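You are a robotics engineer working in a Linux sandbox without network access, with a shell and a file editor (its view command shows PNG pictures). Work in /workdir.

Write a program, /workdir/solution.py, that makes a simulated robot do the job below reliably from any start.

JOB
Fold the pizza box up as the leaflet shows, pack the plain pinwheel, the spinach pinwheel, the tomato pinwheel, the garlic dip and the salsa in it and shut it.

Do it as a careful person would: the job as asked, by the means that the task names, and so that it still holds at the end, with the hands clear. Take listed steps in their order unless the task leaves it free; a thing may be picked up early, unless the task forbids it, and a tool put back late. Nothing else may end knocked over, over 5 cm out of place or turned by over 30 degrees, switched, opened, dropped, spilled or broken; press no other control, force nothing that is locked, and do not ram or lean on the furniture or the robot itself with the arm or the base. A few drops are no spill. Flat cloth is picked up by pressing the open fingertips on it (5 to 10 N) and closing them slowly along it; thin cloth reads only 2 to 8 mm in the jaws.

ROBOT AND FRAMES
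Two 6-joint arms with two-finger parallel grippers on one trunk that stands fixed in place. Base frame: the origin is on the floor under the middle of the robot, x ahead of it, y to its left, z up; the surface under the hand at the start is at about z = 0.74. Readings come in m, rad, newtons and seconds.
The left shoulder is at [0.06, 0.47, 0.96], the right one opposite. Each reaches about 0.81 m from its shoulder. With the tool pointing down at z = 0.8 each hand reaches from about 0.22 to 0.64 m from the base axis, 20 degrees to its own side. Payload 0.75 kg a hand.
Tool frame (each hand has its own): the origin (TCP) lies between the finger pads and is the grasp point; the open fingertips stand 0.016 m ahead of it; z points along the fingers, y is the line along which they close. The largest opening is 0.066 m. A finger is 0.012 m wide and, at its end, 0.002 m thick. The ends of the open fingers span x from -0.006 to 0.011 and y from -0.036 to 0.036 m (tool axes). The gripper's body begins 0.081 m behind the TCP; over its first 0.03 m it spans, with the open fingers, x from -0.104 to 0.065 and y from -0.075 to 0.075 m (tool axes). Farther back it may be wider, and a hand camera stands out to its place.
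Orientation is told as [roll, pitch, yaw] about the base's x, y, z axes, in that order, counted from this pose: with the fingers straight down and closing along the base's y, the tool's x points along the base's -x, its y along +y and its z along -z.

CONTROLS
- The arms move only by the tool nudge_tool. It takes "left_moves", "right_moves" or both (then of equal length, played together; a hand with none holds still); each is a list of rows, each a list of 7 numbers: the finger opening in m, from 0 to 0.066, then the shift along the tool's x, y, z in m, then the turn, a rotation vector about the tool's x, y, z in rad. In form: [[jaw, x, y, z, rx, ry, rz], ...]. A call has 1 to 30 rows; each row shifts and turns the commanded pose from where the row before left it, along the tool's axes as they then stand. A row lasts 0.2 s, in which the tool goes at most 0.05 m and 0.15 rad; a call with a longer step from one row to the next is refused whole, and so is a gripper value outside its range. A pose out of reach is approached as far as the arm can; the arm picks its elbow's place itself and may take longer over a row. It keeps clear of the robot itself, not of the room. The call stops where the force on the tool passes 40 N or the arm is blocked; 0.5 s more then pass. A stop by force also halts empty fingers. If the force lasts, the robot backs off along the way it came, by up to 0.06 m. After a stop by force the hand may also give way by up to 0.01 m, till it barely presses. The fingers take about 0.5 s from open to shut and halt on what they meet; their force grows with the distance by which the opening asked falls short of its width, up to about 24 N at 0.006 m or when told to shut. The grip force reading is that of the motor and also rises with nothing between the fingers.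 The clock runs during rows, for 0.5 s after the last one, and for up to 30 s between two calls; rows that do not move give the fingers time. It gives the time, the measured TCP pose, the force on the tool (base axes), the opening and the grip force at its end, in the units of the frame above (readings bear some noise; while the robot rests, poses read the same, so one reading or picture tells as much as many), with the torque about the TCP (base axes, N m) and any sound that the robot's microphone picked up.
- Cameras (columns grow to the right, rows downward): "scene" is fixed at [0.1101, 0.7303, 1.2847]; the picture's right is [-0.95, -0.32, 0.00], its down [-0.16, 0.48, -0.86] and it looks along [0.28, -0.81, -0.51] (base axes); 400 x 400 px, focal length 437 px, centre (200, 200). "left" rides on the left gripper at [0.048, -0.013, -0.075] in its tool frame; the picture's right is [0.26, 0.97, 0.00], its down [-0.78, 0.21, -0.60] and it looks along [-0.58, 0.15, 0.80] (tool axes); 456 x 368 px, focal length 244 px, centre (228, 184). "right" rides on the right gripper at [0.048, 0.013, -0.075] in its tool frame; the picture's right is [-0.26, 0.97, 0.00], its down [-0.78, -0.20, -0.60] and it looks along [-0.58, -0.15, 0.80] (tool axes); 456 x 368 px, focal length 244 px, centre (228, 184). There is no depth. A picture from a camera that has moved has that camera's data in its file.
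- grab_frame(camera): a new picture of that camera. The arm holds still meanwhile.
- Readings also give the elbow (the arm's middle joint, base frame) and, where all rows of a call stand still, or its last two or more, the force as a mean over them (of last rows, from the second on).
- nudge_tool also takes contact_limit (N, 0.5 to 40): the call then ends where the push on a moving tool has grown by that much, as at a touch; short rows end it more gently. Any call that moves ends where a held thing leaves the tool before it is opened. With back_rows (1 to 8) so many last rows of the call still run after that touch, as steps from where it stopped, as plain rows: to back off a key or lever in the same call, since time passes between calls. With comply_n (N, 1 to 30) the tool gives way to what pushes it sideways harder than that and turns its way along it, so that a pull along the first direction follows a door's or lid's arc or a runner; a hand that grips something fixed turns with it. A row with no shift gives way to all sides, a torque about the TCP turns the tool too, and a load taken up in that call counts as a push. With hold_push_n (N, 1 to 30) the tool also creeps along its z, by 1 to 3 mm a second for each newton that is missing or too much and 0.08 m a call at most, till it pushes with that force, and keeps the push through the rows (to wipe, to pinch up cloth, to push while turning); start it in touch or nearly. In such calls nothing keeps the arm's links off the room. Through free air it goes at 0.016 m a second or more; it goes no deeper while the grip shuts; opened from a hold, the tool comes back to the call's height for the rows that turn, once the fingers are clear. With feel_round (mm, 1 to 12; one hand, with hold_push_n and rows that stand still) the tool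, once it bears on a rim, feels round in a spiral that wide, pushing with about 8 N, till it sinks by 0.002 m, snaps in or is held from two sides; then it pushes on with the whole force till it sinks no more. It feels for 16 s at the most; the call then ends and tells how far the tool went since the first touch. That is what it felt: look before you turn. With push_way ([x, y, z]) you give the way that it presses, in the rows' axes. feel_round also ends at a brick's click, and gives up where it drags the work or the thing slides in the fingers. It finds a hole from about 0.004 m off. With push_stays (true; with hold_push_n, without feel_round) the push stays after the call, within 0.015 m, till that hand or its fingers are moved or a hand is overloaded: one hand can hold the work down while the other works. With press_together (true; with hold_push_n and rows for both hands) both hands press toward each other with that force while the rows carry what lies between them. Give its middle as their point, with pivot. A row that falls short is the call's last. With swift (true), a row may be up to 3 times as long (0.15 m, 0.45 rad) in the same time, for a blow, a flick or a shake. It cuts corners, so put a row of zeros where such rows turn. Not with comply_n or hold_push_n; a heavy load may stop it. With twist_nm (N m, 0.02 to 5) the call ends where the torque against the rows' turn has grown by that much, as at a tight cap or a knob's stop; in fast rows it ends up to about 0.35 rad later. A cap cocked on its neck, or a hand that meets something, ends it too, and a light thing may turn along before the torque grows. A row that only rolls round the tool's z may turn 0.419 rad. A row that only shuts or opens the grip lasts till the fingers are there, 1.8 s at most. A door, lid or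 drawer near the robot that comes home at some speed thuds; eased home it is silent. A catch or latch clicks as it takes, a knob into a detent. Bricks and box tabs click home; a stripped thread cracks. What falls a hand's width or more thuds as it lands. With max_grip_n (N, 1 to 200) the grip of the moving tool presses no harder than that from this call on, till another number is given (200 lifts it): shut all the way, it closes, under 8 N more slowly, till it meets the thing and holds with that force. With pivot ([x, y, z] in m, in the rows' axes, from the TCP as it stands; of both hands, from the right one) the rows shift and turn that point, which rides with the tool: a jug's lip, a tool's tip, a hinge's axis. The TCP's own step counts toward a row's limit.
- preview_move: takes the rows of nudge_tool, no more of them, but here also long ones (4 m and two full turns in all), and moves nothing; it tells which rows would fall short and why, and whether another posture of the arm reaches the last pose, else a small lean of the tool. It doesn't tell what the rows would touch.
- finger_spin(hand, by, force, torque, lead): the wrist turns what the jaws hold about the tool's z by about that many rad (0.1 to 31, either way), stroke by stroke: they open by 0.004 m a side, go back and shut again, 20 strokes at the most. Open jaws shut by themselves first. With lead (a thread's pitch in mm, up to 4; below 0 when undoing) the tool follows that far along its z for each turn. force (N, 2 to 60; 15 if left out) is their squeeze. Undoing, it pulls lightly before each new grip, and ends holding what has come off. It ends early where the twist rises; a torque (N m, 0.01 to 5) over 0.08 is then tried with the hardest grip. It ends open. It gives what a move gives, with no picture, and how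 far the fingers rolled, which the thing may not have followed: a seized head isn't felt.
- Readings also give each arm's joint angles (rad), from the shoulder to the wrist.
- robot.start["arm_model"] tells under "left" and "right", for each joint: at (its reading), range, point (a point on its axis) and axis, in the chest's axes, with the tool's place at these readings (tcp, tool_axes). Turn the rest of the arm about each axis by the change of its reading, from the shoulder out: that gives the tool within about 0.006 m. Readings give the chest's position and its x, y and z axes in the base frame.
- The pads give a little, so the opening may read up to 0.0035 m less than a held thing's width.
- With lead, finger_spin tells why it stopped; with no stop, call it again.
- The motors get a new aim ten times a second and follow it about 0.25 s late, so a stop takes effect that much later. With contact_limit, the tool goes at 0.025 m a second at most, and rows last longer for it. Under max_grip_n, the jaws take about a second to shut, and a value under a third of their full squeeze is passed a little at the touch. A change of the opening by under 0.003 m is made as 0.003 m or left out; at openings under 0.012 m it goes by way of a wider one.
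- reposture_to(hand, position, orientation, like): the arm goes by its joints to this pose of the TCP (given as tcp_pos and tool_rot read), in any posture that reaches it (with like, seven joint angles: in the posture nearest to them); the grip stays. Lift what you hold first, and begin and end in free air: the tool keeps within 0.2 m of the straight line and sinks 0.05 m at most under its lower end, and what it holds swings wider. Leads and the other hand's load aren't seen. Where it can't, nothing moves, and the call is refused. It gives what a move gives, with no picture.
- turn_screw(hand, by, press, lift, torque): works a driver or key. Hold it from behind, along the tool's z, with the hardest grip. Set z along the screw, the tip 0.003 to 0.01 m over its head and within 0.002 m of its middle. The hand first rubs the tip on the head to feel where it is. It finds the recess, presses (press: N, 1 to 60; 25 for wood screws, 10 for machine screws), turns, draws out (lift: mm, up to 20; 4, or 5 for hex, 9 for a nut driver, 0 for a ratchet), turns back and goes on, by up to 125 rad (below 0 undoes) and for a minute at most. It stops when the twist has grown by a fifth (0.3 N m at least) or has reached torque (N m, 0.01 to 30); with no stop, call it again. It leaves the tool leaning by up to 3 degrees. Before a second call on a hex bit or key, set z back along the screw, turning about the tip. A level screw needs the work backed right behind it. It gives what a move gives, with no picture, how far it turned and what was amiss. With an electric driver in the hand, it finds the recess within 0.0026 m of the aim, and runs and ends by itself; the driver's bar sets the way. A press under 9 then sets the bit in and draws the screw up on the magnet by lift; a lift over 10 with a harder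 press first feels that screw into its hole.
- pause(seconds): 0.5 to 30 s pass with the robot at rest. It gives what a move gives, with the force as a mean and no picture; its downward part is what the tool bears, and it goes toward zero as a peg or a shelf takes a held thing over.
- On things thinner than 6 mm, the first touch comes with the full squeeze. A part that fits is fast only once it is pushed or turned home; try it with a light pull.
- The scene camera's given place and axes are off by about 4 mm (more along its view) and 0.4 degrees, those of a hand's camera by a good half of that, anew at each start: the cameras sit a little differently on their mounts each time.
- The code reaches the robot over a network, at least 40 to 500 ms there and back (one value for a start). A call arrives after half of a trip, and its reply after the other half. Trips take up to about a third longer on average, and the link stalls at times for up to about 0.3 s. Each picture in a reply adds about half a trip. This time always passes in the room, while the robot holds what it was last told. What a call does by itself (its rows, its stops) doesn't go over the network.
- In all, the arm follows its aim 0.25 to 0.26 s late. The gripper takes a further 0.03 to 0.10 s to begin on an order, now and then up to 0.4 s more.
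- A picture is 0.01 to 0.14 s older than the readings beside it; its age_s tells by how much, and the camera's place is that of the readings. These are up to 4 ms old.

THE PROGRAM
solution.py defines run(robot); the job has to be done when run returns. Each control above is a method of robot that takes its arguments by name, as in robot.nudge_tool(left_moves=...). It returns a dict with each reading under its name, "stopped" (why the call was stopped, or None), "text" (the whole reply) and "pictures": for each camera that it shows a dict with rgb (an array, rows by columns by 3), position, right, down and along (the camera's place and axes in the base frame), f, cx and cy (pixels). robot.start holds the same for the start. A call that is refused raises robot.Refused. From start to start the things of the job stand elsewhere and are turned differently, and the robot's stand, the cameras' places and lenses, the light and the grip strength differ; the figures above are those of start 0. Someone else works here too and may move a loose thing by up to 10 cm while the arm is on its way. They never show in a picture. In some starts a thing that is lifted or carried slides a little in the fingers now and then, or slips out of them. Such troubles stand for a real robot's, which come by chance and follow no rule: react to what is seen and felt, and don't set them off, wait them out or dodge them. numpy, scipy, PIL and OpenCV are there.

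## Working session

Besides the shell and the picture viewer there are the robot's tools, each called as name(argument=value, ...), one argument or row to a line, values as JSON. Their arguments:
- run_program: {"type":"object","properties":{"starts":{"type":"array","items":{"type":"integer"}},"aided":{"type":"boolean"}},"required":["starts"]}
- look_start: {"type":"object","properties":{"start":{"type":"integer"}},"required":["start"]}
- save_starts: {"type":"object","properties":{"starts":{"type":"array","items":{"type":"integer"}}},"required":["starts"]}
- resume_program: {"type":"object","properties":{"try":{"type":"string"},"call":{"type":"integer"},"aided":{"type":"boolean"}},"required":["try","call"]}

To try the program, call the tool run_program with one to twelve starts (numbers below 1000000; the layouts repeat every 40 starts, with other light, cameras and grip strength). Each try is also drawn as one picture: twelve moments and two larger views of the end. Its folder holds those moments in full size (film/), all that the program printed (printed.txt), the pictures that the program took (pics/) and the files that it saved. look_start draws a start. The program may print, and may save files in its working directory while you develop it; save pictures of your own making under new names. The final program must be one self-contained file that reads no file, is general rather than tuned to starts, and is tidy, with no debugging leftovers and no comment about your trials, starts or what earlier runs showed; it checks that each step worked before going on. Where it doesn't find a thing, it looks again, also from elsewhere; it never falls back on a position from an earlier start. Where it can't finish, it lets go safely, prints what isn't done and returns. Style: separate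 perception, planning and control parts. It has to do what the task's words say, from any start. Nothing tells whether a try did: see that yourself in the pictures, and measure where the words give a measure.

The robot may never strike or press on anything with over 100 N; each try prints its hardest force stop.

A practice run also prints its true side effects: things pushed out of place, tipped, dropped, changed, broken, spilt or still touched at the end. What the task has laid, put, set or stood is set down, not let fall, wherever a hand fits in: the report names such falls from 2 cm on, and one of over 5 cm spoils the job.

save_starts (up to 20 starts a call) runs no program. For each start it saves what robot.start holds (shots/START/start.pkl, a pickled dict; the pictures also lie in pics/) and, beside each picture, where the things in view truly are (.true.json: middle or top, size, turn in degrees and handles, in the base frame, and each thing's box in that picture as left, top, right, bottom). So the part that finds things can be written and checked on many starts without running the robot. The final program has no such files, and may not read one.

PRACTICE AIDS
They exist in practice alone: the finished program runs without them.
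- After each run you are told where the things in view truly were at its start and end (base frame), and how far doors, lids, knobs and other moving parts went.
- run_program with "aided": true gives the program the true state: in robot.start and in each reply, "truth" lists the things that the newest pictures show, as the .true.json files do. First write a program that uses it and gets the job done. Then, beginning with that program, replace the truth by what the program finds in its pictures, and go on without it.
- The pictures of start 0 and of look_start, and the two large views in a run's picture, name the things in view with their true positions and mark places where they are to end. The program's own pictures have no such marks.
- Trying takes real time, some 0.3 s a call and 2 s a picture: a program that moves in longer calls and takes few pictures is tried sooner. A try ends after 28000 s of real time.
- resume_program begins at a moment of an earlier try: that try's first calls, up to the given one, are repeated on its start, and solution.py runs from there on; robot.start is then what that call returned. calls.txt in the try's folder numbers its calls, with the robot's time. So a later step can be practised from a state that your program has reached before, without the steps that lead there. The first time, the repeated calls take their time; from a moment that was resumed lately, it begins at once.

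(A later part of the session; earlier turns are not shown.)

```bash
cd /workdir && ls && wc -l src/*.py dev/*.py
```

```text
__pycache__
dev
pics
runs
shots
solution.py
src
start0
tmp
   238 src/a_model.py
   500 src/b_see.py
   201 src/c_plan.py
   148 src/d_arm.py
   112 src/e_work.py
   101 dev/ctl.py
    20 dev/e1.py
    29 dev/e10.py
    32 dev/e11.py
    19 dev/e2.py
    23 dev/e3.py
    26 dev/e4.py
    27 dev/e5.py
    24 dev/e6.py
    33 dev/e7.py
    27 dev/e8.py
    27 dev/e9.py
    12 dev/f1.py
    27 dev/f2.py
    25 dev/f3.py
    10 dev/f4.py
    19 dev/f5.py
    12 dev/f6.py
    14 dev/f7.py
     7 dev/f8.py
    91 dev/flatfit.py
    19 dev/g1.py
     9 dev/h1.py
   102 dev/harness.py
    45 dev/kin.py
    18 dev/lib.py
     9 dev/mk.py
    12 dev/mont.py
     6 dev/moves.py
   127 dev/p.py
    14 dev/shots.py
    13 dev/two.py
  2178 total
```

```bash
cd /workdir && cat src/a_model.py
```

```text
"""Fold a pizza box from its flat blank, pack five things in it and shut it.

Parts of this file: models (arm, gripper, box), perception, control, planning, and the job.
Poses are 4 x 4 matrices in metres; a hand's pose is that of the point midway between its
fingertips. Places on the box are given in millimetres and angles in degrees.
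"""
import itertools
import re
from collections import namedtuple

import cv2
import numpy as np
from scipy.sparse.csgraph import dijkstra
from scipy.spatial.transform import Rotation

# ======================================================================================
# MODELS
# ======================================================================================

MM = 0.001
TABLE = 0.74
X, Y, Z = np.eye(3)


def pose(rotation=np.eye(3), position=(0, 0, 0)):
    T = np.eye(4)
    T[:3, :3], T[:3, 3] = rotation, position
    return T


def shift(x=0.0, y=0.0, z=0.0):
    """A translation given in millimetres."""
    return pose(position=np.array([x, y, z]) * MM)


def spin(vector):
    """The rotation matrix of a rotation vector."""
    angle = np.linalg.norm(vector)
    if angle < 1e-12:
        return np.eye(3)
    x, y, z = np.asarray(vector) / angle
    K = np.array([[0, -z, y], [z, 0, -x], [-y, x, 0]])
    return np.eye(3) + np.sin(angle) * K + (1 - np.cos(angle)) * K @ K


def turn(axis, degrees):
    return pose(spin(axis * np.radians(degrees)))


def rotation_vector(R):
    return Rotation.from_matrix(R[:3, :3]).as_rotvec()


def inverse(T):
    return pose(T[:3, :3].T, -T[:3, :3].T @ T[:3, 3])


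def apply(T, points):
    return np.asarray(points) @ T[:3, :3].T + T[:3, 3]


def blend(A, B, k):
    return pose(A[:3, :3] @ spin(k * rotation_vector(A[:3, :3].T @ B[:3, :3])),
                A[:3, 3] + k * (B[:3, 3] - A[:3, 3]))


def steps(first, last, most):
    """Values from just after `first` to `last`, at most `most` apart."""
    return np.linspace(first, last, max(1, int(np.ceil(abs(last - first) / most))) + 1)[1:]


# ---- the arms ------------------------------------------------------------------------

SIGN = {"left": -1, "right": 1}
SHOULDER = {"left": np.array([0.06, 0.47, 0.96]), "right": np.array([0.06, -0.47, 0.96])}
UPPER_ARM, FOREARM, HAND = np.array([0.05955, 0.0, 0.3]), 0.3, 0.2157
JOINT_RANGE = np.array([[-3.05, -1.815, 0.035, -3.05, -1.83, -3.05], [3.05, 1.222, 3.107, 3.05, 2.2, 3.05]])
WRIST_TO_TOOL = np.array([[0, 0, 1], [0, 1, 0], [-1, 0, 0.0]])
DOWN = pose(np.diag([-1.0, 1.0, -1.0]))
TIP_TO_TCP = shift(z=-16)
OPEN = 66.0


def read_pose(reply, hand):
    """A hand's pose as the robot reads it."""
    turned = Rotation.from_euler("xyz", reply[hand + "_tool_rot"]).as_matrix()
    return pose(turned, reply[hand + "_tcp_pos"]) @ DOWN @ inverse(TIP_TO_TCP)


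def arm_chain(hand, q):
    """The hand's pose, the joints' axes and a point on each axis."""
    s, shoulder = SIGN[hand], SHOULDER[hand]
    waist = spin(Z * s * q[0])
    elbow = shoulder + waist @ spin(Y * q[1]) @ UPPER_ARM
    fore = waist @ spin(Y * (q[1] + q[2] - np.pi / 2))
    wrist = elbow + fore[:, 0] * FOREARM
    rolled = fore @ spin(X * s * q[3])
    last = rolled @ spin(Y * q[4]) @ spin(X * s * q[5])
    axes = np.array([s * Z, waist[:, 1], waist[:, 1], s * fore[:, 0], rolled[:, 1], s * last[:, 0]])
    points = np.array([shoulder, shoulder, elbow, elbow, wrist, wrist])
    return pose(last @ WRIST_TO_TOOL, wrist + last[:, 0] * HAND), axes, points


def arm_joints(hand, T, like=None):
    """The joint angles for a hand pose, elbow up; None if it is too far.
    With `like`, the wrist takes the posture nearest to those angles."""
    s = SIGN[hand]
    w = T[:3, 3] - T[:3, 2] * HAND - SHOULDER[hand]
    upper, far = np.linalg.norm(UPPER_ARM), np.linalg.norm(w)
    if not 0.02 < far < upper + FOREARM - 1e-4:
        return None
    yaw, bend = np.arctan2(w[1], w[0]), np.arctan2(UPPER_ARM[0], UPPER_ARM[2])
    lift = np.arccos((upper ** 2 + far ** 2 - FOREARM ** 2) / (2 * upper * far))
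    q1 = np.pi / 2 - np.arcsin(w[2] / far) - lift - bend
    q2 = np.pi + bend - np.arccos((upper ** 2 + FOREARM ** 2 - far ** 2) / (2 * upper * FOREARM))
    M = (spin(Z * yaw) @ spin(Y * (q1 + q2 - np.pi / 2))).T @ T[:3, :3] @ WRIST_TO_TOOL.T
    q = np.array([s * yaw, q1, q2, s * np.arctan2(M[1, 0], -M[2, 0]),
                  np.arccos(np.clip(M[0, 0], -1, 1)), s * np.arctan2(M[0, 1], M[0, 2])])
    if like is None:
        return q
    both = [like + (p - like + np.pi) % (2 * np.pi) - np.pi for p in (q, other_wrist(q))]
    return min(both, key=lambda p: np.abs(p - like).sum())


def other_wrist(q):
    """The same hand pose with the forearm rolled half a turn."""
    return (q * [1, 1, 1, 1, -1, 1] + [0, 0, 0, np.pi, 0, np.pi] + np.pi) % (2 * np.pi) - np.pi


def joint_margin(q):
    return min((q - JOINT_RANGE[0]).min(), (JOINT_RANGE[1] - q).min())


def gravity_torques(hand, q):
    T, axes, points = arm_chain(hand, q)
    torque = np.zeros(6)
    for mass, centre, joints in ((0.8, (points[1] + points[2]) / 2, 2), (0.6, (points[2] + points[4]) / 2, 4),
                                 (0.8, points[4] + T[:3, 2] * 0.08, 6)):
        lever = centre - points[:joints]
        torque[:joints] += 9.81 * mass * (axes[:joints, 1] * lever[:, 0] - axes[:joints, 0] * lever[:, 1])
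    return torque


# ---- the box -------------------------------------------------------------------------
# The blank's own frame lies in the middle of the floor, halfway through the card:
# u points to the far side, v to the front wall.

CARD = 2.6
SIDES = {"far": 1, "near": -1}


class Panel:
    """A stiff piece of the blank. Its frame sits on its crease: x runs out over the panel,
    y along the crease, and z out of the face that ends up inside the box."""

    def __init__(self, parent, crease, heading, outline):
        self.parent = parent
        self.flat = shift(*crease) @ turn(Z, heading)
        self.outline = apply(inverse(self.flat), np.c_[outline, np.zeros(len(outline))] * MM)
        x, y = self.outline[:, 0], self.outline[:, 1]
        if (x * np.roll(y, -1) - y * np.roll(x, -1)).sum() < 0:
            self.outline = self.outline[::-1]


def _panels():
    def both(half):
        return half + [(-u, v) for u, v in half[::-1]]

    panels = {
        "floor": Panel(None, (0, 0), 0, both([(96.5, -101.6), (96.5, 101.6)])),
        "front wall": Panel("floor", (0, 101.6), 90, both([(98, 101.6), (98, 150.5)])),
        "wall top": Panel("front wall", (0, 150.5), 90, both([(96, 150.5), (96, 157.4)])),
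        "inner wall": Panel("wall top", (0, 157.4), 90, both(
            [(94.5, 157.4), (92, 203), (71, 203), (68, 206), (37, 206), (34, 203)])),
        "back wall": Panel("floor", (0, -101.6), -90, both([(96.5, -101.6), (96.5, -150.8)])),
        "lid": Panel("back wall", (0, -150.8), -90, both([(92.2, -150.8), (92.2, -343.5)])),
        "flap": Panel("lid", (0, -343.5), -90, both([(86, -343.5), (75, -383.5)])),
    }
    for side, s in SIDES.items():
        def sided(points):
            return [(s * u, v) for u, v in points]

        panels[side + " side"] = Panel("floor", (s * 96.5, 0), 90 - 90 * s, sided(
            [(96.5, -98.2), (145.5, -98.2), (145.5, 98.2), (96.5, 98.2)]))
        panels[side + " front ear"] = Panel(side + " side", (s * 122, 98.2), 90, sided(
            [(100.5, 98.2), (143.5, 98.2), (143.5, 138), (134, 156.5), (100.5, 156.5)]))
        panels[side + " back ear"] = Panel(side + " side", (s * 122, -98.2), -90, sided(
            [(100.5, -98.2), (143.5, -98.2), (143.5, -136), (134, -153.5), (100.5, -153.5)]))
        panels[side + " wing"] = Panel("lid", (s * 92.2, -250), 90 - 90 * s, sided(
            [(92.2, -157), (103, -162), (113, -172), (122, -185), (130.5, -201), (130.5, -322), (92.2, -337)]))
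    return panels


PANELS = _panels()
CREASES = list(PANELS)[1:]
HINGES = {name: inverse(PANELS[PANELS[name].parent].flat) @ PANELS[name].flat for name in CREASES}


def lineage(name):
    """A panel and the panels that carry it."""
    return [name] + lineage(PANELS[name].parent) if name else []


class Box:
    """The place of the box's floor and the angles of its creases."""

    def __init__(self, floor, angles):
        self.floor, self.angles, self._frames = floor, dict(angles), {}

    def bent(self, angles):
        return Box(self.floor, {**self.angles, **angles})

    def placed(self, floor):
        return Box(floor, self.angles)

    def frames(self):
        if not self._frames:
            self._frames["floor"] = self.floor
            for name in CREASES:
                self._frames[name] = self._frames[PANELS[name].parent] @ HINGES[name] @ turn(Y, -self.angles[name])
        return self._frames

    def frame(self, name):
        return self.frames()[name]

    def crease(self, name):
        """The frame that a panel would have if it lay flat with the one that carries it."""
        return self.frame(PANELS[name].parent) @ HINGES[name]


def on_table(x, y, yaw):
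    return pose(spin(Z * yaw), (x, y, TABLE + CARD * MM / 2))


# ---- the other things ----------------------------------------------------------------

LEAFLET_LEAN, LEAFLET = turn(Y, 28.6), np.array([0, 415, 301])
TRAY = np.array([270, 170, 12])
```

```bash
cd /workdir && cat src/b_see.py
```

```text
# ======================================================================================
# PERCEPTION
# ======================================================================================

class Camera:
    """A pinhole camera. Its pose has x to the picture's right, y down and z along the view."""
    NEAR = 0.02

    def __init__(self, place, lens):
        self.place, self.to_local = place, inverse(place)
        self.focal, self.centre, self.shape = lens

    def pixels(self, points):
        local = apply(self.to_local, points)
        return local[..., :2] / np.maximum(local[..., 2:], self.NEAR) * self.focal + self.centre

    def depth(self, points):
        return apply(self.to_local, points)[..., 2]

    def on_level(self, pixels, z):
        """Where the rays through these pixels meet a level plane."""
        pixels = np.asarray(pixels, float)
        rays = np.concatenate([(pixels - self.centre) / self.focal, np.ones_like(pixels[..., :1])], -1)
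        rays = rays @ self.place[:3, :3].T
        return self.place[:3, 3] + rays * (z - self.place[2, 3]) / np.minimum(rays[..., 2:], -1e-3)

    def gradients(self, points, normals):
        """How far each point's image moves along its normal, for a shift of the point."""
        local = apply(self.to_local, points)
        along = -(normals * local[:, :2]).sum(1) / local[:, 2]
        return np.c_[normals, along] * (self.focal / local[:, 2:]) @ self.place[:3, :3].T

    def draw(self, polygons, zoom=1):
        """The part of the picture that these flat polygons cover."""
        mask = np.zeros(np.multiply(self.shape, zoom), np.uint8)
        for corners in polygons:
            ahead, kept = self.depth(corners) - self.NEAR, []
            if ahead.min() < 0:
                for a, b, da, db in zip(corners, np.roll(corners, -1, 0), ahead, np.roll(ahead, -1)):
                    kept += [a] * int(da >= 0) + ([a + (b - a) * da / (da - db)] if da * db < 0 else [])
                corners = np.array(kept)
            if len(corners):
                cv2.fillPoly(mask, [np.rint(((self.pixels(corners) + 0.5) * zoom - 0.5) * 8).astype(np.int32)], 1, shift=3)
        return mask


def sample(image, pixels, outside=0.0):
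    flat = np.asarray(pixels, np.float32).reshape(-1, 2)
    padded = np.resize(flat, (len(flat) // 1024 + 1, 1024, 2)) if len(flat) else np.zeros((1, 1, 2), np.float32)
    values = cv2.remap(image, padded, None, cv2.INTER_LINEAR, borderMode=cv2.BORDER_CONSTANT, borderValue=outside)
    return values.reshape(-1, *image.shape[2:])[:len(flat)].reshape(np.shape(pixels)[:-1] + image.shape[2:])


def grown(mask, pixels):
    disc = cv2.getStructuringElement(cv2.MORPH_ELLIPSE, (2 * abs(pixels) + 1,) * 2)
    return (cv2.dilate if pixels > 0 else cv2.erode)(mask.astype(np.uint8), disc) > 0


def white_balance(rgb):
    """Gains that make the table grey, taken from the coolest of the bright, nearly grey pixels."""
    colour = cv2.GaussianBlur(rgb.astype(np.float32), (0, 0), 2).reshape(-1, 3) + 1
    warmth = np.log(colour[:, 0] / colour[:, 2])
    bright = (colour.min(1) > 90) & (colour.max(1) < 250) & (np.abs(warmth + 0.05) < 0.27)
    if bright.sum() < 500:
        return np.ones(3, np.float32)
    grey = np.median(colour[bright & (warmth < np.percentile(warmth[bright], 15) + 0.08)], axis=0)
    return (grey.mean() / grey).astype(np.float32)


def finger_hulls(width):
    """Points in the hand's frame that enclose each finger as its camera sees it."""
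    points = np.array([[8.2, 0, 0], [-1.3, 0, 0], [8.2, 2.9, 0], [-1.3, 2.9, 0], [14, 14.7, -28], [14, 2.8, -28],
                       [-27, 7, -70], [-27, 40, -70], [18, 7, -70], [18, 26, -42], [18, 60, -52]], float)
    return [(points + [0, width / 2, 0]) * [1, s, 1] * MM for s in (1, -1)]


def finger_edges(width):
    """Points on the fingers' outlines, with the outline's direction and a direction into the finger."""
    y, rows = width / 2 + 0.07, []
    for s in (1, -1):
        for start, way, inward, marks in (((8.2, y, 0), (-1, 0, 0), (0, 0.3, -1), (2.5, 4.7, 7)),
                                          ((-1.3, y, 0), (-0.363, 0.101, -1), (1, 1, 0), range(4, 45, 8)),
                                          ((8.2, y + 2.9, 0), (0.208, 0.42, -1), (0, -1, -0.3), range(4, 28, 6))):
            rows += [np.array([np.add(start, np.multiply(way, k)), way, inward]) * [1, s, 1] * MM for k in marks]
    return np.moveaxis(np.array(rows), 1, 0)


class Picture:
    """A hand camera's picture, sorted into card, pale ground and the rest."""

    def __init__(self, rgb, white, hidden):
        raw = cv2.GaussianBlur(rgb.astype(np.float32), (0, 0), 1.0)
        self.colour = raw * white
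        red, green, blue = np.moveaxis(cv2.GaussianBlur(self.colour, (0, 0), 1.0) + 6, 2, 0)
        warmth, glare = np.log(red / blue), raw[..., 2] > 243
        self.light = self.colour.mean(2)
        self.tan = np.where(glare, 0, self.colour[..., 0] - self.colour[..., 2]).astype(np.float32)
        self.open = ~hidden
        least = np.interp(self.light, [25, 35, 55, 75, 110, 150], [0.7, 0.45, 0.38, 0.3, 0.24, 0.2])
        self.card = (self.open & ~glare & (warmth > least)
                     & (np.abs(np.log(green / np.sqrt(red * blue)) - 0.04) < 0.11))
        self.pale = self.open & (glare | (warmth < 0.13)) & (self.light > 75)
        bright = np.percentile(self.light[self.open], 85)
        self.dark = self.open & ~self.card & (self.light < 0.5 * bright)
        self.light_ground = self.open & (self.card | (self.light > 0.58 * bright))
        self._card = self.card.astype(np.float32)
        self._ground = (self.open & ~self.card).astype(np.float32)

    def card_edges(self, pixels, normals, reach):
        """How far along each normal the card ends; nan where no end is within reach."""
        line = pixels[:, None] + np.arange(-reach - 4, reach + 5)[:, None] * normals[:, None]
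        tan = sample(self.tan, line)
        ends = (sample(self._card, line[:, :-6]) > 0.5) & (sample(self._ground, line[:, 6:]) > 0.5)
        return self._nearest_step(tan[:, 2:-4] - tan[:, 4:-2], ends, 0.16 * np.abs(tan[:, :-6]) + 2)

    def finger_edges(self, pixels, normals, reach):
        line = pixels[:, None] + np.arange(-reach - 4, reach + 5)[:, None] * normals[:, None]
        light = sample(self.light, line)
        ends = (light[:, :-6] < 0.5 * light[:, 6:]) & (light[:, 6:] > 90)
        return self._nearest_step(light[:, 4:-2] - light[:, 2:-4], ends, 0.15 * light[:, 6:])

    @staticmethod
    def _nearest_step(fall, allowed, least):
        before, here, after = fall[:, :-2], fall[:, 1:-1], fall[:, 2:]
        peak = (here >= before) & (here > after) & (allowed & (fall > least))[:, 1:-1]
        places = np.arange(here.shape[1]) - here.shape[1] // 2
        places = places + 0.5 * (after - before) / np.maximum(2 * here - before - after, 1e-6)
        best = np.where(peak, np.abs(places), np.inf).argmin(1)
        rows = np.arange(len(best))
        return np.where(peak[rows, best], places[rows, best], np.nan)

    def misfit(self, drawn):
        """The pixels that speak against a drawn box: ground where it is, card where it is not."""
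        return (self.pale & grown(drawn, -2)) | (self.card & ~grown(drawn, 2))


def _rim_marks(outline, spacing=6 * MM):
    marks = []
    for a, b in zip(outline, np.roll(outline, -1, 0)):
        length = np.linalg.norm(b - a)
        count = max(1, int(length / spacing))
        marks += [(a + (b - a) * (k + 0.5) / count, (b - a) / count) for k in range(count)]
    return np.moveaxis(np.array(marks), 1, 0)


RIMS = {name: _rim_marks(panel.outline) for name, panel in PANELS.items()}
CARRIES = np.array([[crease in lineage(name) for crease in CREASES] for name in PANELS])
Outline = namedtuple("Outline", "points panels pixels normals lengths drawn")


def outline_of(box, camera):
    """The box as a camera would see it: the area that it covers and points along that area's rim."""
    faces, points, ways, panels = [], [], [], []
    for number, (name, frame) in enumerate(box.frames().items()):
        face = frame @ shift(z=np.sign((camera.place[:3, 3] - frame[:3, 3]) @ frame[:3, 2]) * CARD / 2)
        faces.append(apply(face, PANELS[name].outline))
        points.append(apply(face, RIMS[name][0]))
        ways.append(RIMS[name][1] @ face[:3, :3].T)
        panels.append(np.full(len(ways[-1]), number))
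    points, ways, panels = map(np.concatenate, (points, ways, panels))
    drawn = cv2.morphologyEx(camera.draw(faces, zoom=2), cv2.MORPH_CLOSE, np.ones((3, 3), np.uint8))
    pixels = camera.pixels(points)
    ways = camera.pixels(points + ways / 2) - camera.pixels(points - ways / 2)
    lengths = np.linalg.norm(ways, axis=1)
    normals = ways[:, ::-1] * [1, -1] / np.maximum(lengths, 1e-6)[:, None]
    across = pixels[:, None] + np.array([-3.5, -1.4, 1.4, 3.5])[:, None] * normals[:, None]
    side = sample(drawn, across * 2 + 0.5).astype(int) @ [1, 1, -1, -1]
    keep = ((np.abs(side) == 2) & (camera.depth(points) > 2 * camera.NEAR) & (lengths > 0.7)
            & (pixels > 4).all(1) & (pixels < np.subtract(camera.shape[::-1], 5)).all(1))
    return Outline(points[keep], panels[keep], pixels[keep], (normals * np.sign(side)[:, None])[keep],
                   lengths[keep], drawn[::2, ::2] > 0)


def likely_places(views, on, off, xs, ys, yaws):
    """The best few places (score, (x, y, yaw)) on the table for a pattern of points, in views of
    (camera, evidence): the evidence is to be high at the points `on` and low at those `off`."""
    points = np.r_[on, off]
    signs = np.r_[np.full(len(on), 0.5 / len(on)), np.full(len(off), -0.5 / len(off))]
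    shifts = np.stack(np.meshgrid(xs, ys, [0]), -1).reshape(-1, 3)
    views = [(camera, cv2.GaussianBlur(evidence.astype(np.float32), (0, 0), 2)) for camera, evidence in views]
    scored, places = [], []
    for yaw in yaws:
        moved = apply(on_table(0, 0, yaw), points) + shifts[:, None]
        scores = sum(sample(evidence, camera.pixels(moved)) @ signs for camera, evidence in views)
        scored += [(scores[k], (*shifts[k, :2], yaw)) for k in np.argsort(scores)[-12:]]
    for score, place in sorted(scored, reverse=True):
        if all(np.linalg.norm(np.subtract(place, other) * [1, 1, 0.2]) > 0.035 for _, other in places):
            places.append((score, place))
    return places[:6]


def best_place(views, on, off, xs, ys, yaws):
    """The best place of a pattern, sought first on the given grid and then on a finer one."""
    score, place = likely_places(views, on, off, xs, ys, yaws)[0]
    fine = [middle + (grid[1] - grid[0]) * np.linspace(-1.25, 1.25, 11) for middle, grid in zip(place, (xs, ys, yaws))]
    score, place = likely_places(views, on, off, *fine)[0]
    return score, on_table(*place)


def find_leaflet(views):
    """The pose of the leaflet's board, told by its rows of brown drawings; None if it is not seen."""
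    drawings = np.array([(0, y, z) for y in (-150, -50, 50, 150) for z in (140, 225)]
                        + [(0, 145, 53), (0, 19, 51), (0, -129, 46)], float)

    def round_drawings(offsets):
        return apply(LEAFLET_LEAN, (drawings[:, None] + offsets).reshape(-1, 3) * MM)

    score, place = best_place([(camera, picture.card.astype(np.float32) - picture.pale) for camera, picture in views],
                              round_drawings([(0, 0, 0), (0, 16, 0), (0, -16, 0), (0, 0, 9), (0, 0, -9)]),
                              round_drawings([(0, 52, 0), (0, -52, 0), (0, 0, 43), (0, 40, 30), (0, -40, 30)]),
                              np.arange(0.44, 0.9, 0.012), np.arange(-0.55, 0.2, 0.012), np.radians(np.arange(-42, 43, 6)))
    return place @ LEAFLET_LEAN if score > 0.4 else None


def find_tray(views):
    """The pose of the black tray, told by its rim; None if it is not seen."""
    def ring(margin):
        corners = np.array([(1, 1, 0), (-1, 1, 0), (-1, -1, 0), (1, -1, 0)]) * (TRAY / 2 + margin) + [0, 0, 8]
        return _rim_marks(corners * MM, 20 * MM)[0]

    score, place = best_place([(camera, picture.dark.astype(np.float32) - picture.light_ground) for camera, picture in views],
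                              ring(-9), ring(11), np.arange(0.25, 0.7, 0.012), np.arange(-0.1, 0.5, 0.012),
                              np.radians(np.arange(-90, 90, 6)))
    return place if score > 0.45 else None


def find_clutter(camera, picture):
    """Outlines on the table of large, strongly coloured things that have no part in the job."""
    red, _, blue = np.moveaxis(picture.colour + 6, 2, 0)
    ground = np.mgrid[0.2:0.8:0.005, 0.1:0.8:0.005, TABLE + 0.03:1].transpose(1, 2, 3, 0)[:, :, 0]
    vivid = sample((picture.open & (red > 2.1 * blue) & (red > 70)).astype(np.float32), camera.pixels(ground)) > 0.5
    count, labels, sizes, _ = cv2.connectedComponentsWithStats(grown(grown(vivid, 1), -2).astype(np.uint8))
    return [ground[labels == k, :2] for k in range(1, count) if sizes[k, cv2.CC_STAT_AREA] > 220]


def twist(axis, point):
    return np.r_[np.cross(point, axis), axis]


def six_twists(frame):
    return np.array([np.r_[axis, 0, 0, 0] for axis in frame[:3, :3].T]
                    + [twist(axis, frame[:3, 3]) for axis in frame[:3, :3].T])


def small_pose(six):
    return pose(spin(six[3:]), six[:3])


def _unknowns():
    """Everything that the pictures have to tell, and how far off it may be before they do."""
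    degree = np.radians(1)
    spreads = {"place": [0.1, 0.1, 0.5], "creases": [0.7 * degree] * len(CREASES),
               "wobble": [0.4 * MM] * 3 + [0.1 * degree] * 3}
    for hand in SIGN:
        spreads[hand, "joints"] = np.array([1.2, 1.2, 1.2, 2.2, 2.2, 2.2]) * degree
        spreads[hand, "flex"] = np.array([0, 0.1, 0.15, 0.8, 0.8, 0]) * degree + 1e-6
        spreads[hand, "play"] = np.full(6, 0.15) * degree
        spreads[hand, "base"] = [5 * MM] * 3 + [0.3 * degree] * 3
        spreads[hand, "mount"] = [2.5 * MM] * 3 + [0.3 * degree] * 3
    ends = np.cumsum([len(spread) for spread in spreads.values()])
    return ({key: slice(end - len(spread), end) for (key, spread), end in zip(spreads.items(), ends)},
            np.concatenate(list(spreads.values())))


PART, FIRST_SPREAD = _unknowns()
Sight = namedtuple("Sight", "hand q heading width picture")
FITS, UNCLEAR, DIFFERS = "fits", "unclear", "differs"
Fit = namedtuple("Fit", "state information cost matched stray")


class Tracker:
    """Keeps one estimate of the box's place, its creases and the errors of arms and cameras,
    and corrects it by fitting the box's outline to each picture (an iterated Kalman filter)."""

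    def __init__(self, start):
        self.state, self.covariance = np.zeros(len(FIRST_SPREAD)), np.diag(FIRST_SPREAD ** 2)
        self.state[PART["place"]] = 0.37, -0.14, 0
        self.mount, self.lens, self.white, self.free_views = {}, {}, {}, {}
        for hand in SIGN:
            shot = start["pictures"][hand]
            place = pose(np.array([shot["right"], shot["down"], shot["along"]]).T, shot["position"])
            place[:3, :3] = Rotation.from_matrix(place[:3, :3]).as_matrix()
            self.mount[hand] = inverse(read_pose(start, hand)) @ place
            self.lens[hand] = shot["f"], np.array([shot["cx"], shot["cy"]]) - 0.5, shot["rgb"].shape[:2]

    # ---- what the estimate says

    @property
    def box(self):
        return self._box(self.state)

    @staticmethod
    def _box(state):
        return Box(on_table(*state[PART["place"]]), zip(CREASES, np.degrees(state[PART["creases"]])))

    @staticmethod
    def _joint_errors(state, hand, q, heading):
        load = gravity_torques(hand, q)
        side = np.clip(load / 0.03 + heading, -1, 1)
        return (state[PART[hand, "joints"]] + state[PART[hand, "flex"]] * load + state[PART[hand, "play"]] * side,
                load, side)

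    def hand_pose(self, hand, q):
        errors = self._joint_errors(self.state, hand, q, 0)[0]
        return self._base(self.state, hand) @ arm_chain(hand, q + errors)[0]

    def joints_for(self, hand, T, like=None):
        """The joint readings at which the hand truly has this pose; None if it is too far."""
        offsets = self.state[PART[hand, "joints"]]
        true = arm_joints(hand, inverse(self._base(self.state, hand)) @ T, None if like is None else like + offsets)
        if true is None:
            return None
        q = true - offsets
        for _ in range(2):
            q = true - self._joint_errors(self.state, hand, q, 0)[0]
        return q

    @staticmethod
    def _base(state, hand):
        shoulder = pose(position=SHOULDER[hand])
        return shoulder @ small_pose(state[PART[hand, "base"]]) @ inverse(shoulder)

    def doubt(self, crease):
        """The standard deviation of a crease's angle, in degrees."""
        index = PART["creases"].start + CREASES.index(crease)
        return np.degrees(np.sqrt(self.covariance[index, index]))

    def _view(self, state, hand, q, heading=0):
        """The hand's pose, its camera, and how each unknown of the arm moves that camera."""
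        errors, load, side = self._joint_errors(state, hand, q, heading)
        T, axes, points = arm_chain(hand, q + errors)
        T = self._base(state, hand) @ T @ small_pose(state[PART["wobble"]])
        place = T @ self.mount[hand] @ small_pose(state[PART[hand, "mount"]])
        moves = np.zeros((len(state), 6))
        joints = np.c_[np.cross(points, axes), axes]
        for part, twists in (("joints", joints), ("flex", joints * load[:, None]), ("play", joints * side[:, None]),
                             ("base", six_twists(pose(position=SHOULDER[hand]))), ("mount", six_twists(place))):
            moves[PART[hand, part]] = twists
        moves[PART["wobble"]] = six_twists(T)
        return T, Camera(place, self.lens[hand]), moves

    def arm(self, hand, q):
        """The hand's pose and the joints' places, quickly and to a few millimetres."""
        T, _, points = arm_chain(hand, q + self.state[PART[hand, "joints"]])
        base = self.state[PART[hand, "base"]][:3]
        T[:3, 3] += base
        return T, points + base

    def camera(self, hand, q, heading=0):
        return self._view(self.state, hand, q, heading)[1]

    def hidden(self, hand, width):
        """The part of a hand camera's picture that its own fingers cover."""
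        camera = Camera(self.mount[hand] @ small_pose(self.state[PART[hand, "mount"]]), self.lens[hand])
        mask = np.zeros(camera.shape, np.uint8)
        for hull in finger_hulls(width):
            cv2.fillConvexPoly(mask, cv2.convexHull(np.rint(camera.pixels(hull)).astype(np.int32)), 1)
        return grown(mask, 5 + int(2500 * np.sqrt(np.diag(self.covariance)[PART[hand, "mount"]][:3].max())))

    def doubt_at(self, hand, contacts, view=None):
        """By how many millimetres the hand may miss its place on the box, for contacts of (joints, panel).
        With `view`, what will be left of that after a picture taken with those joint angles."""
        box, covariance = self.box, self._with_fresh_wobble()
        if view is not None:
            _, camera, moves = self._view(self.state, hand, view)
            outline = outline_of(box, camera)
            slopes, weights = self._slopes(box, camera, moves, outline)
            weights *= 0.5 * (sample(self._free_view(hand), outline.pixels) > 0.5)
            covariance = np.linalg.inv(np.linalg.inv(covariance) + slopes.T @ (slopes * weights[:, None]))
        variance = 0
        for q, panel in contacts:
            T, _, moves = self._view(self.state, hand, q)
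            moves[PART[hand, "mount"]] = moves[PART["wobble"]] = 0
            moves -= self._box_moves(box) * np.r_[np.ones(3), CARRIES[list(PANELS).index(panel)],
                                                  np.zeros(len(moves) - PART["creases"].stop)][:, None]
            shifts = moves[:, :3] + np.cross(moves[:, 3:], T[:3, 3])
            variance += np.trace(shifts.T @ covariance @ shifts) / len(contacts)
        return np.sqrt(variance) / MM

    def _free_view(self, hand):
        if hand not in self.free_views:
            self.free_views[hand] = (~self.hidden(hand, OPEN)).astype(np.float32)
        return self.free_views[hand]

    def _with_fresh_wobble(self):
        """The covariance for a new picture, whose own small error of pose has nothing to do with the last one's."""
        wobble, covariance = PART["wobble"], self.covariance.copy()
        self.state[wobble], covariance[wobble], covariance[:, wobble] = 0, 0, 0
        covariance[wobble, wobble] = np.diag(FIRST_SPREAD[wobble] ** 2)
        return covariance

    # ---- what the robot's own doing says

    def expect(self, box=None, slip=0.0, creases=()):
        """Takes over a foreseen box, which may be off by `slip` millimetres and by some degrees in `creases`."""
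        box = box or self.box
        self.state[PART["place"]] = *box.floor[:2, 3], np.arctan2(box.floor[1, 0], box.floor[0, 0])
        self.state[PART["creases"]] = np.radians([box.angles[name] for name in CREASES])
        spread = np.zeros(len(self.state))
        spread[PART["place"]] = slip * MM, slip * MM, slip * MM / 0.2
        spread[PART["creases"]] = np.radians([dict(creases).get(name, 0) for name in CREASES])
        self.covariance += np.diag(spread ** 2)

    # ---- what a picture says

    def sight(self, hand, q, heading, width, rgb):
        if hand not in self.white:
            self.white[hand] = white_balance(rgb)
        return Sight(hand, q, heading, width, Picture(rgb, self.white[hand], self.hidden(hand, width)))

    @staticmethod
    def _box_moves(box):
        """How each unknown of the box moves what hangs on it."""
        moves, hinges = np.zeros((len(FIRST_SPREAD), 6)), np.array(list(box.frames().values())[1:])
        moves[PART["place"]] = np.r_[X, 0, 0, 0], np.r_[Y, 0, 0, 0], twist(Z, box.floor[:3, 3])
        moves[PART["creases"]] = np.c_[np.cross(hinges[:, :3, 1], hinges[:, :3, 3]), -hinges[:, :3, 1]]
        return moves

    def _slopes(self, box, camera, moves, outline):
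        """How each unknown moves each point of the outline across it, in pixels, and the points' weights."""
        gradients = camera.gradients(outline.points, outline.normals)
        slopes = np.c_[gradients, np.cross(outline.points, gradients)] @ (self._box_moves(box) - moves).T
        slopes[:, PART["creases"]] *= CARRIES[outline.panels]
        noise = 0.5 ** 2 + (np.linalg.norm(gradients, axis=1) * 0.5 * MM) ** 2
        return slopes, np.minimum(outline.lengths / 25, 1) / noise

    def _finger_terms(self, sight, T, camera, moves, reach):
        points, ways, inward = finger_edges(sight.width)
        pixels = camera.pixels(apply(T, points))
        normals = (camera.pixels(apply(T, points + ways)) - pixels)[:, ::-1] * [1, -1]
        normals /= np.linalg.norm(normals, axis=1, keepdims=True)
        normals *= -np.sign(((camera.pixels(apply(T, points + inward)) - pixels) * normals).sum(1, keepdims=True))
        gradients = camera.gradients(apply(T, points), normals)
        slopes, mount = np.zeros((len(points), len(moves))), PART[sight.hand, "mount"]
        slopes[:, mount] = -np.c_[gradients, np.cross(apply(T, points), gradients)] @ moves[mount].T
        return slopes, np.full(len(points), 0.3), sight.picture.finger_edges(pixels, normals, min(reach, 14))

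    def _fit(self, sight, seed, prior, reaches):
        state, picture = seed.copy(), sight.picture
        for reach in reaches:
            T, camera, moves = self._view(state, sight.hand, sight.q, sight.heading)
            box = self._box(state)
            outline = outline_of(box, camera)
            rim = picture.card_edges(outline.pixels, outline.normals, reach)
            terms = [(*self._slopes(box, camera, moves, outline), rim)]
            if sight.width > 60:
                terms.append(self._finger_terms(sight, T, camera, moves, reach))
            slopes, weights, gaps = map(np.concatenate, zip(*terms))
            weights = np.where(np.isnan(gaps), 0, weights / (1 + (np.nan_to_num(gaps) / (0.4 * reach)) ** 2) ** 2)
            weights /= max(1, reach / 4) ** 2
            information = prior + slopes.T @ (slopes * weights[:, None])
            state += np.linalg.solve(information, slopes.T @ (weights * np.nan_to_num(gaps)) - prior @ (state - self.state))
        clear = sample(grown(picture.open, -4).astype(np.float32), outline.pixels) > 0.5
        matched = outline.lengths[np.abs(np.nan_to_num(rim, nan=9)) < 2].sum()
        misfit = picture.misfit(outline.drawn)
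        stray = (misfit & grown(outline.drawn, 14)).sum() / max(outline.lengths[clear].sum(), 50)
        surprise = (state - self.state) @ prior @ (state - self.state)
        return Fit(state, information, misfit.sum() - 2 * matched + 15 * surprise, matched, stray)

    def _places(self, sight, within):
        """Likely places of the whole box, up to `within` metres from where it was."""
        frames = self.box.placed(np.eye(4)).frames()
        card = np.concatenate([apply(frames[name], (RIMS[name][0][::4] + 0.3 * PANELS[name].outline.mean(0)) / 1.3)
                               for name in PANELS])
        filled = np.concatenate([apply(frames[name], k * RIMS[name][0] + (1 - k) * PANELS[name].outline.mean(0))
                                 for name in PANELS for k in (0.2, 0.4, 0.6, 0.8, 1)])
        ground = np.mgrid[-0.2:0.2:0.012, -0.44:0.26:0.012, 0:1].reshape(3, -1).T
        gap = np.linalg.norm(ground[:, None, :2] - filled[:, :2], axis=2).min(1)
        x, y, yaw = self.state[PART["place"]]
        offsets = np.arange(-within, within + 1e-6, 0.012)
        evidence = sight.picture.card.astype(np.float32) - sight.picture.pale
        places = likely_places([(self.camera(sight.hand, sight.q), evidence)], card, ground[(gap > 0.014) & (gap < 0.03)],
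                               x + offsets, y + offsets, yaw + np.radians(np.arange(-48, 49, 4)))
        return [place for _, place in places]

    def correct(self, sight, search=0.0):
        """Fits the estimate to a picture, and tells whether the box is seen to be as fitted.
        With `search`, the box may lie that many metres from where it was."""
        covariance = self._with_fresh_wobble()
        seeds = [self.state]
        if search:
            covariance[PART["place"], PART["place"]] += np.diag([search, search, 0.5]) ** 2
            seeds += [np.r_[place, self.state[3:]] for place in self._places(sight, search)]
        prior, coarse = np.linalg.inv(covariance), (40, 26, 16, 10, 7, 5, 4, 3)
        best = min((self._fit(sight, seed, prior, coarse) for seed in seeds), key=lambda fit: fit.cost)
        for index, name in enumerate(CREASES, PART["creases"].start):
            for sigmas in (-2, -1, 1, 2) if self.doubt(name) > 4 else ():
                seed = best.state.copy()
                seed[index] = self.state[index] + sigmas * np.radians(self.doubt(name))
                best = min(best, self._fit(sight, seed, prior, coarse[3:]), key=lambda fit: fit.cost)
        best = min(best, self._fit(sight, best.state, prior, coarse[5:]), key=lambda fit: fit.cost)
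        self.last = best
        if best.stray > 1.5:
            return DIFFERS
        if best.matched < 120:
            return UNCLEAR
        self.state, self.covariance = best.state, np.linalg.inv(best.information)
        return FITS
```

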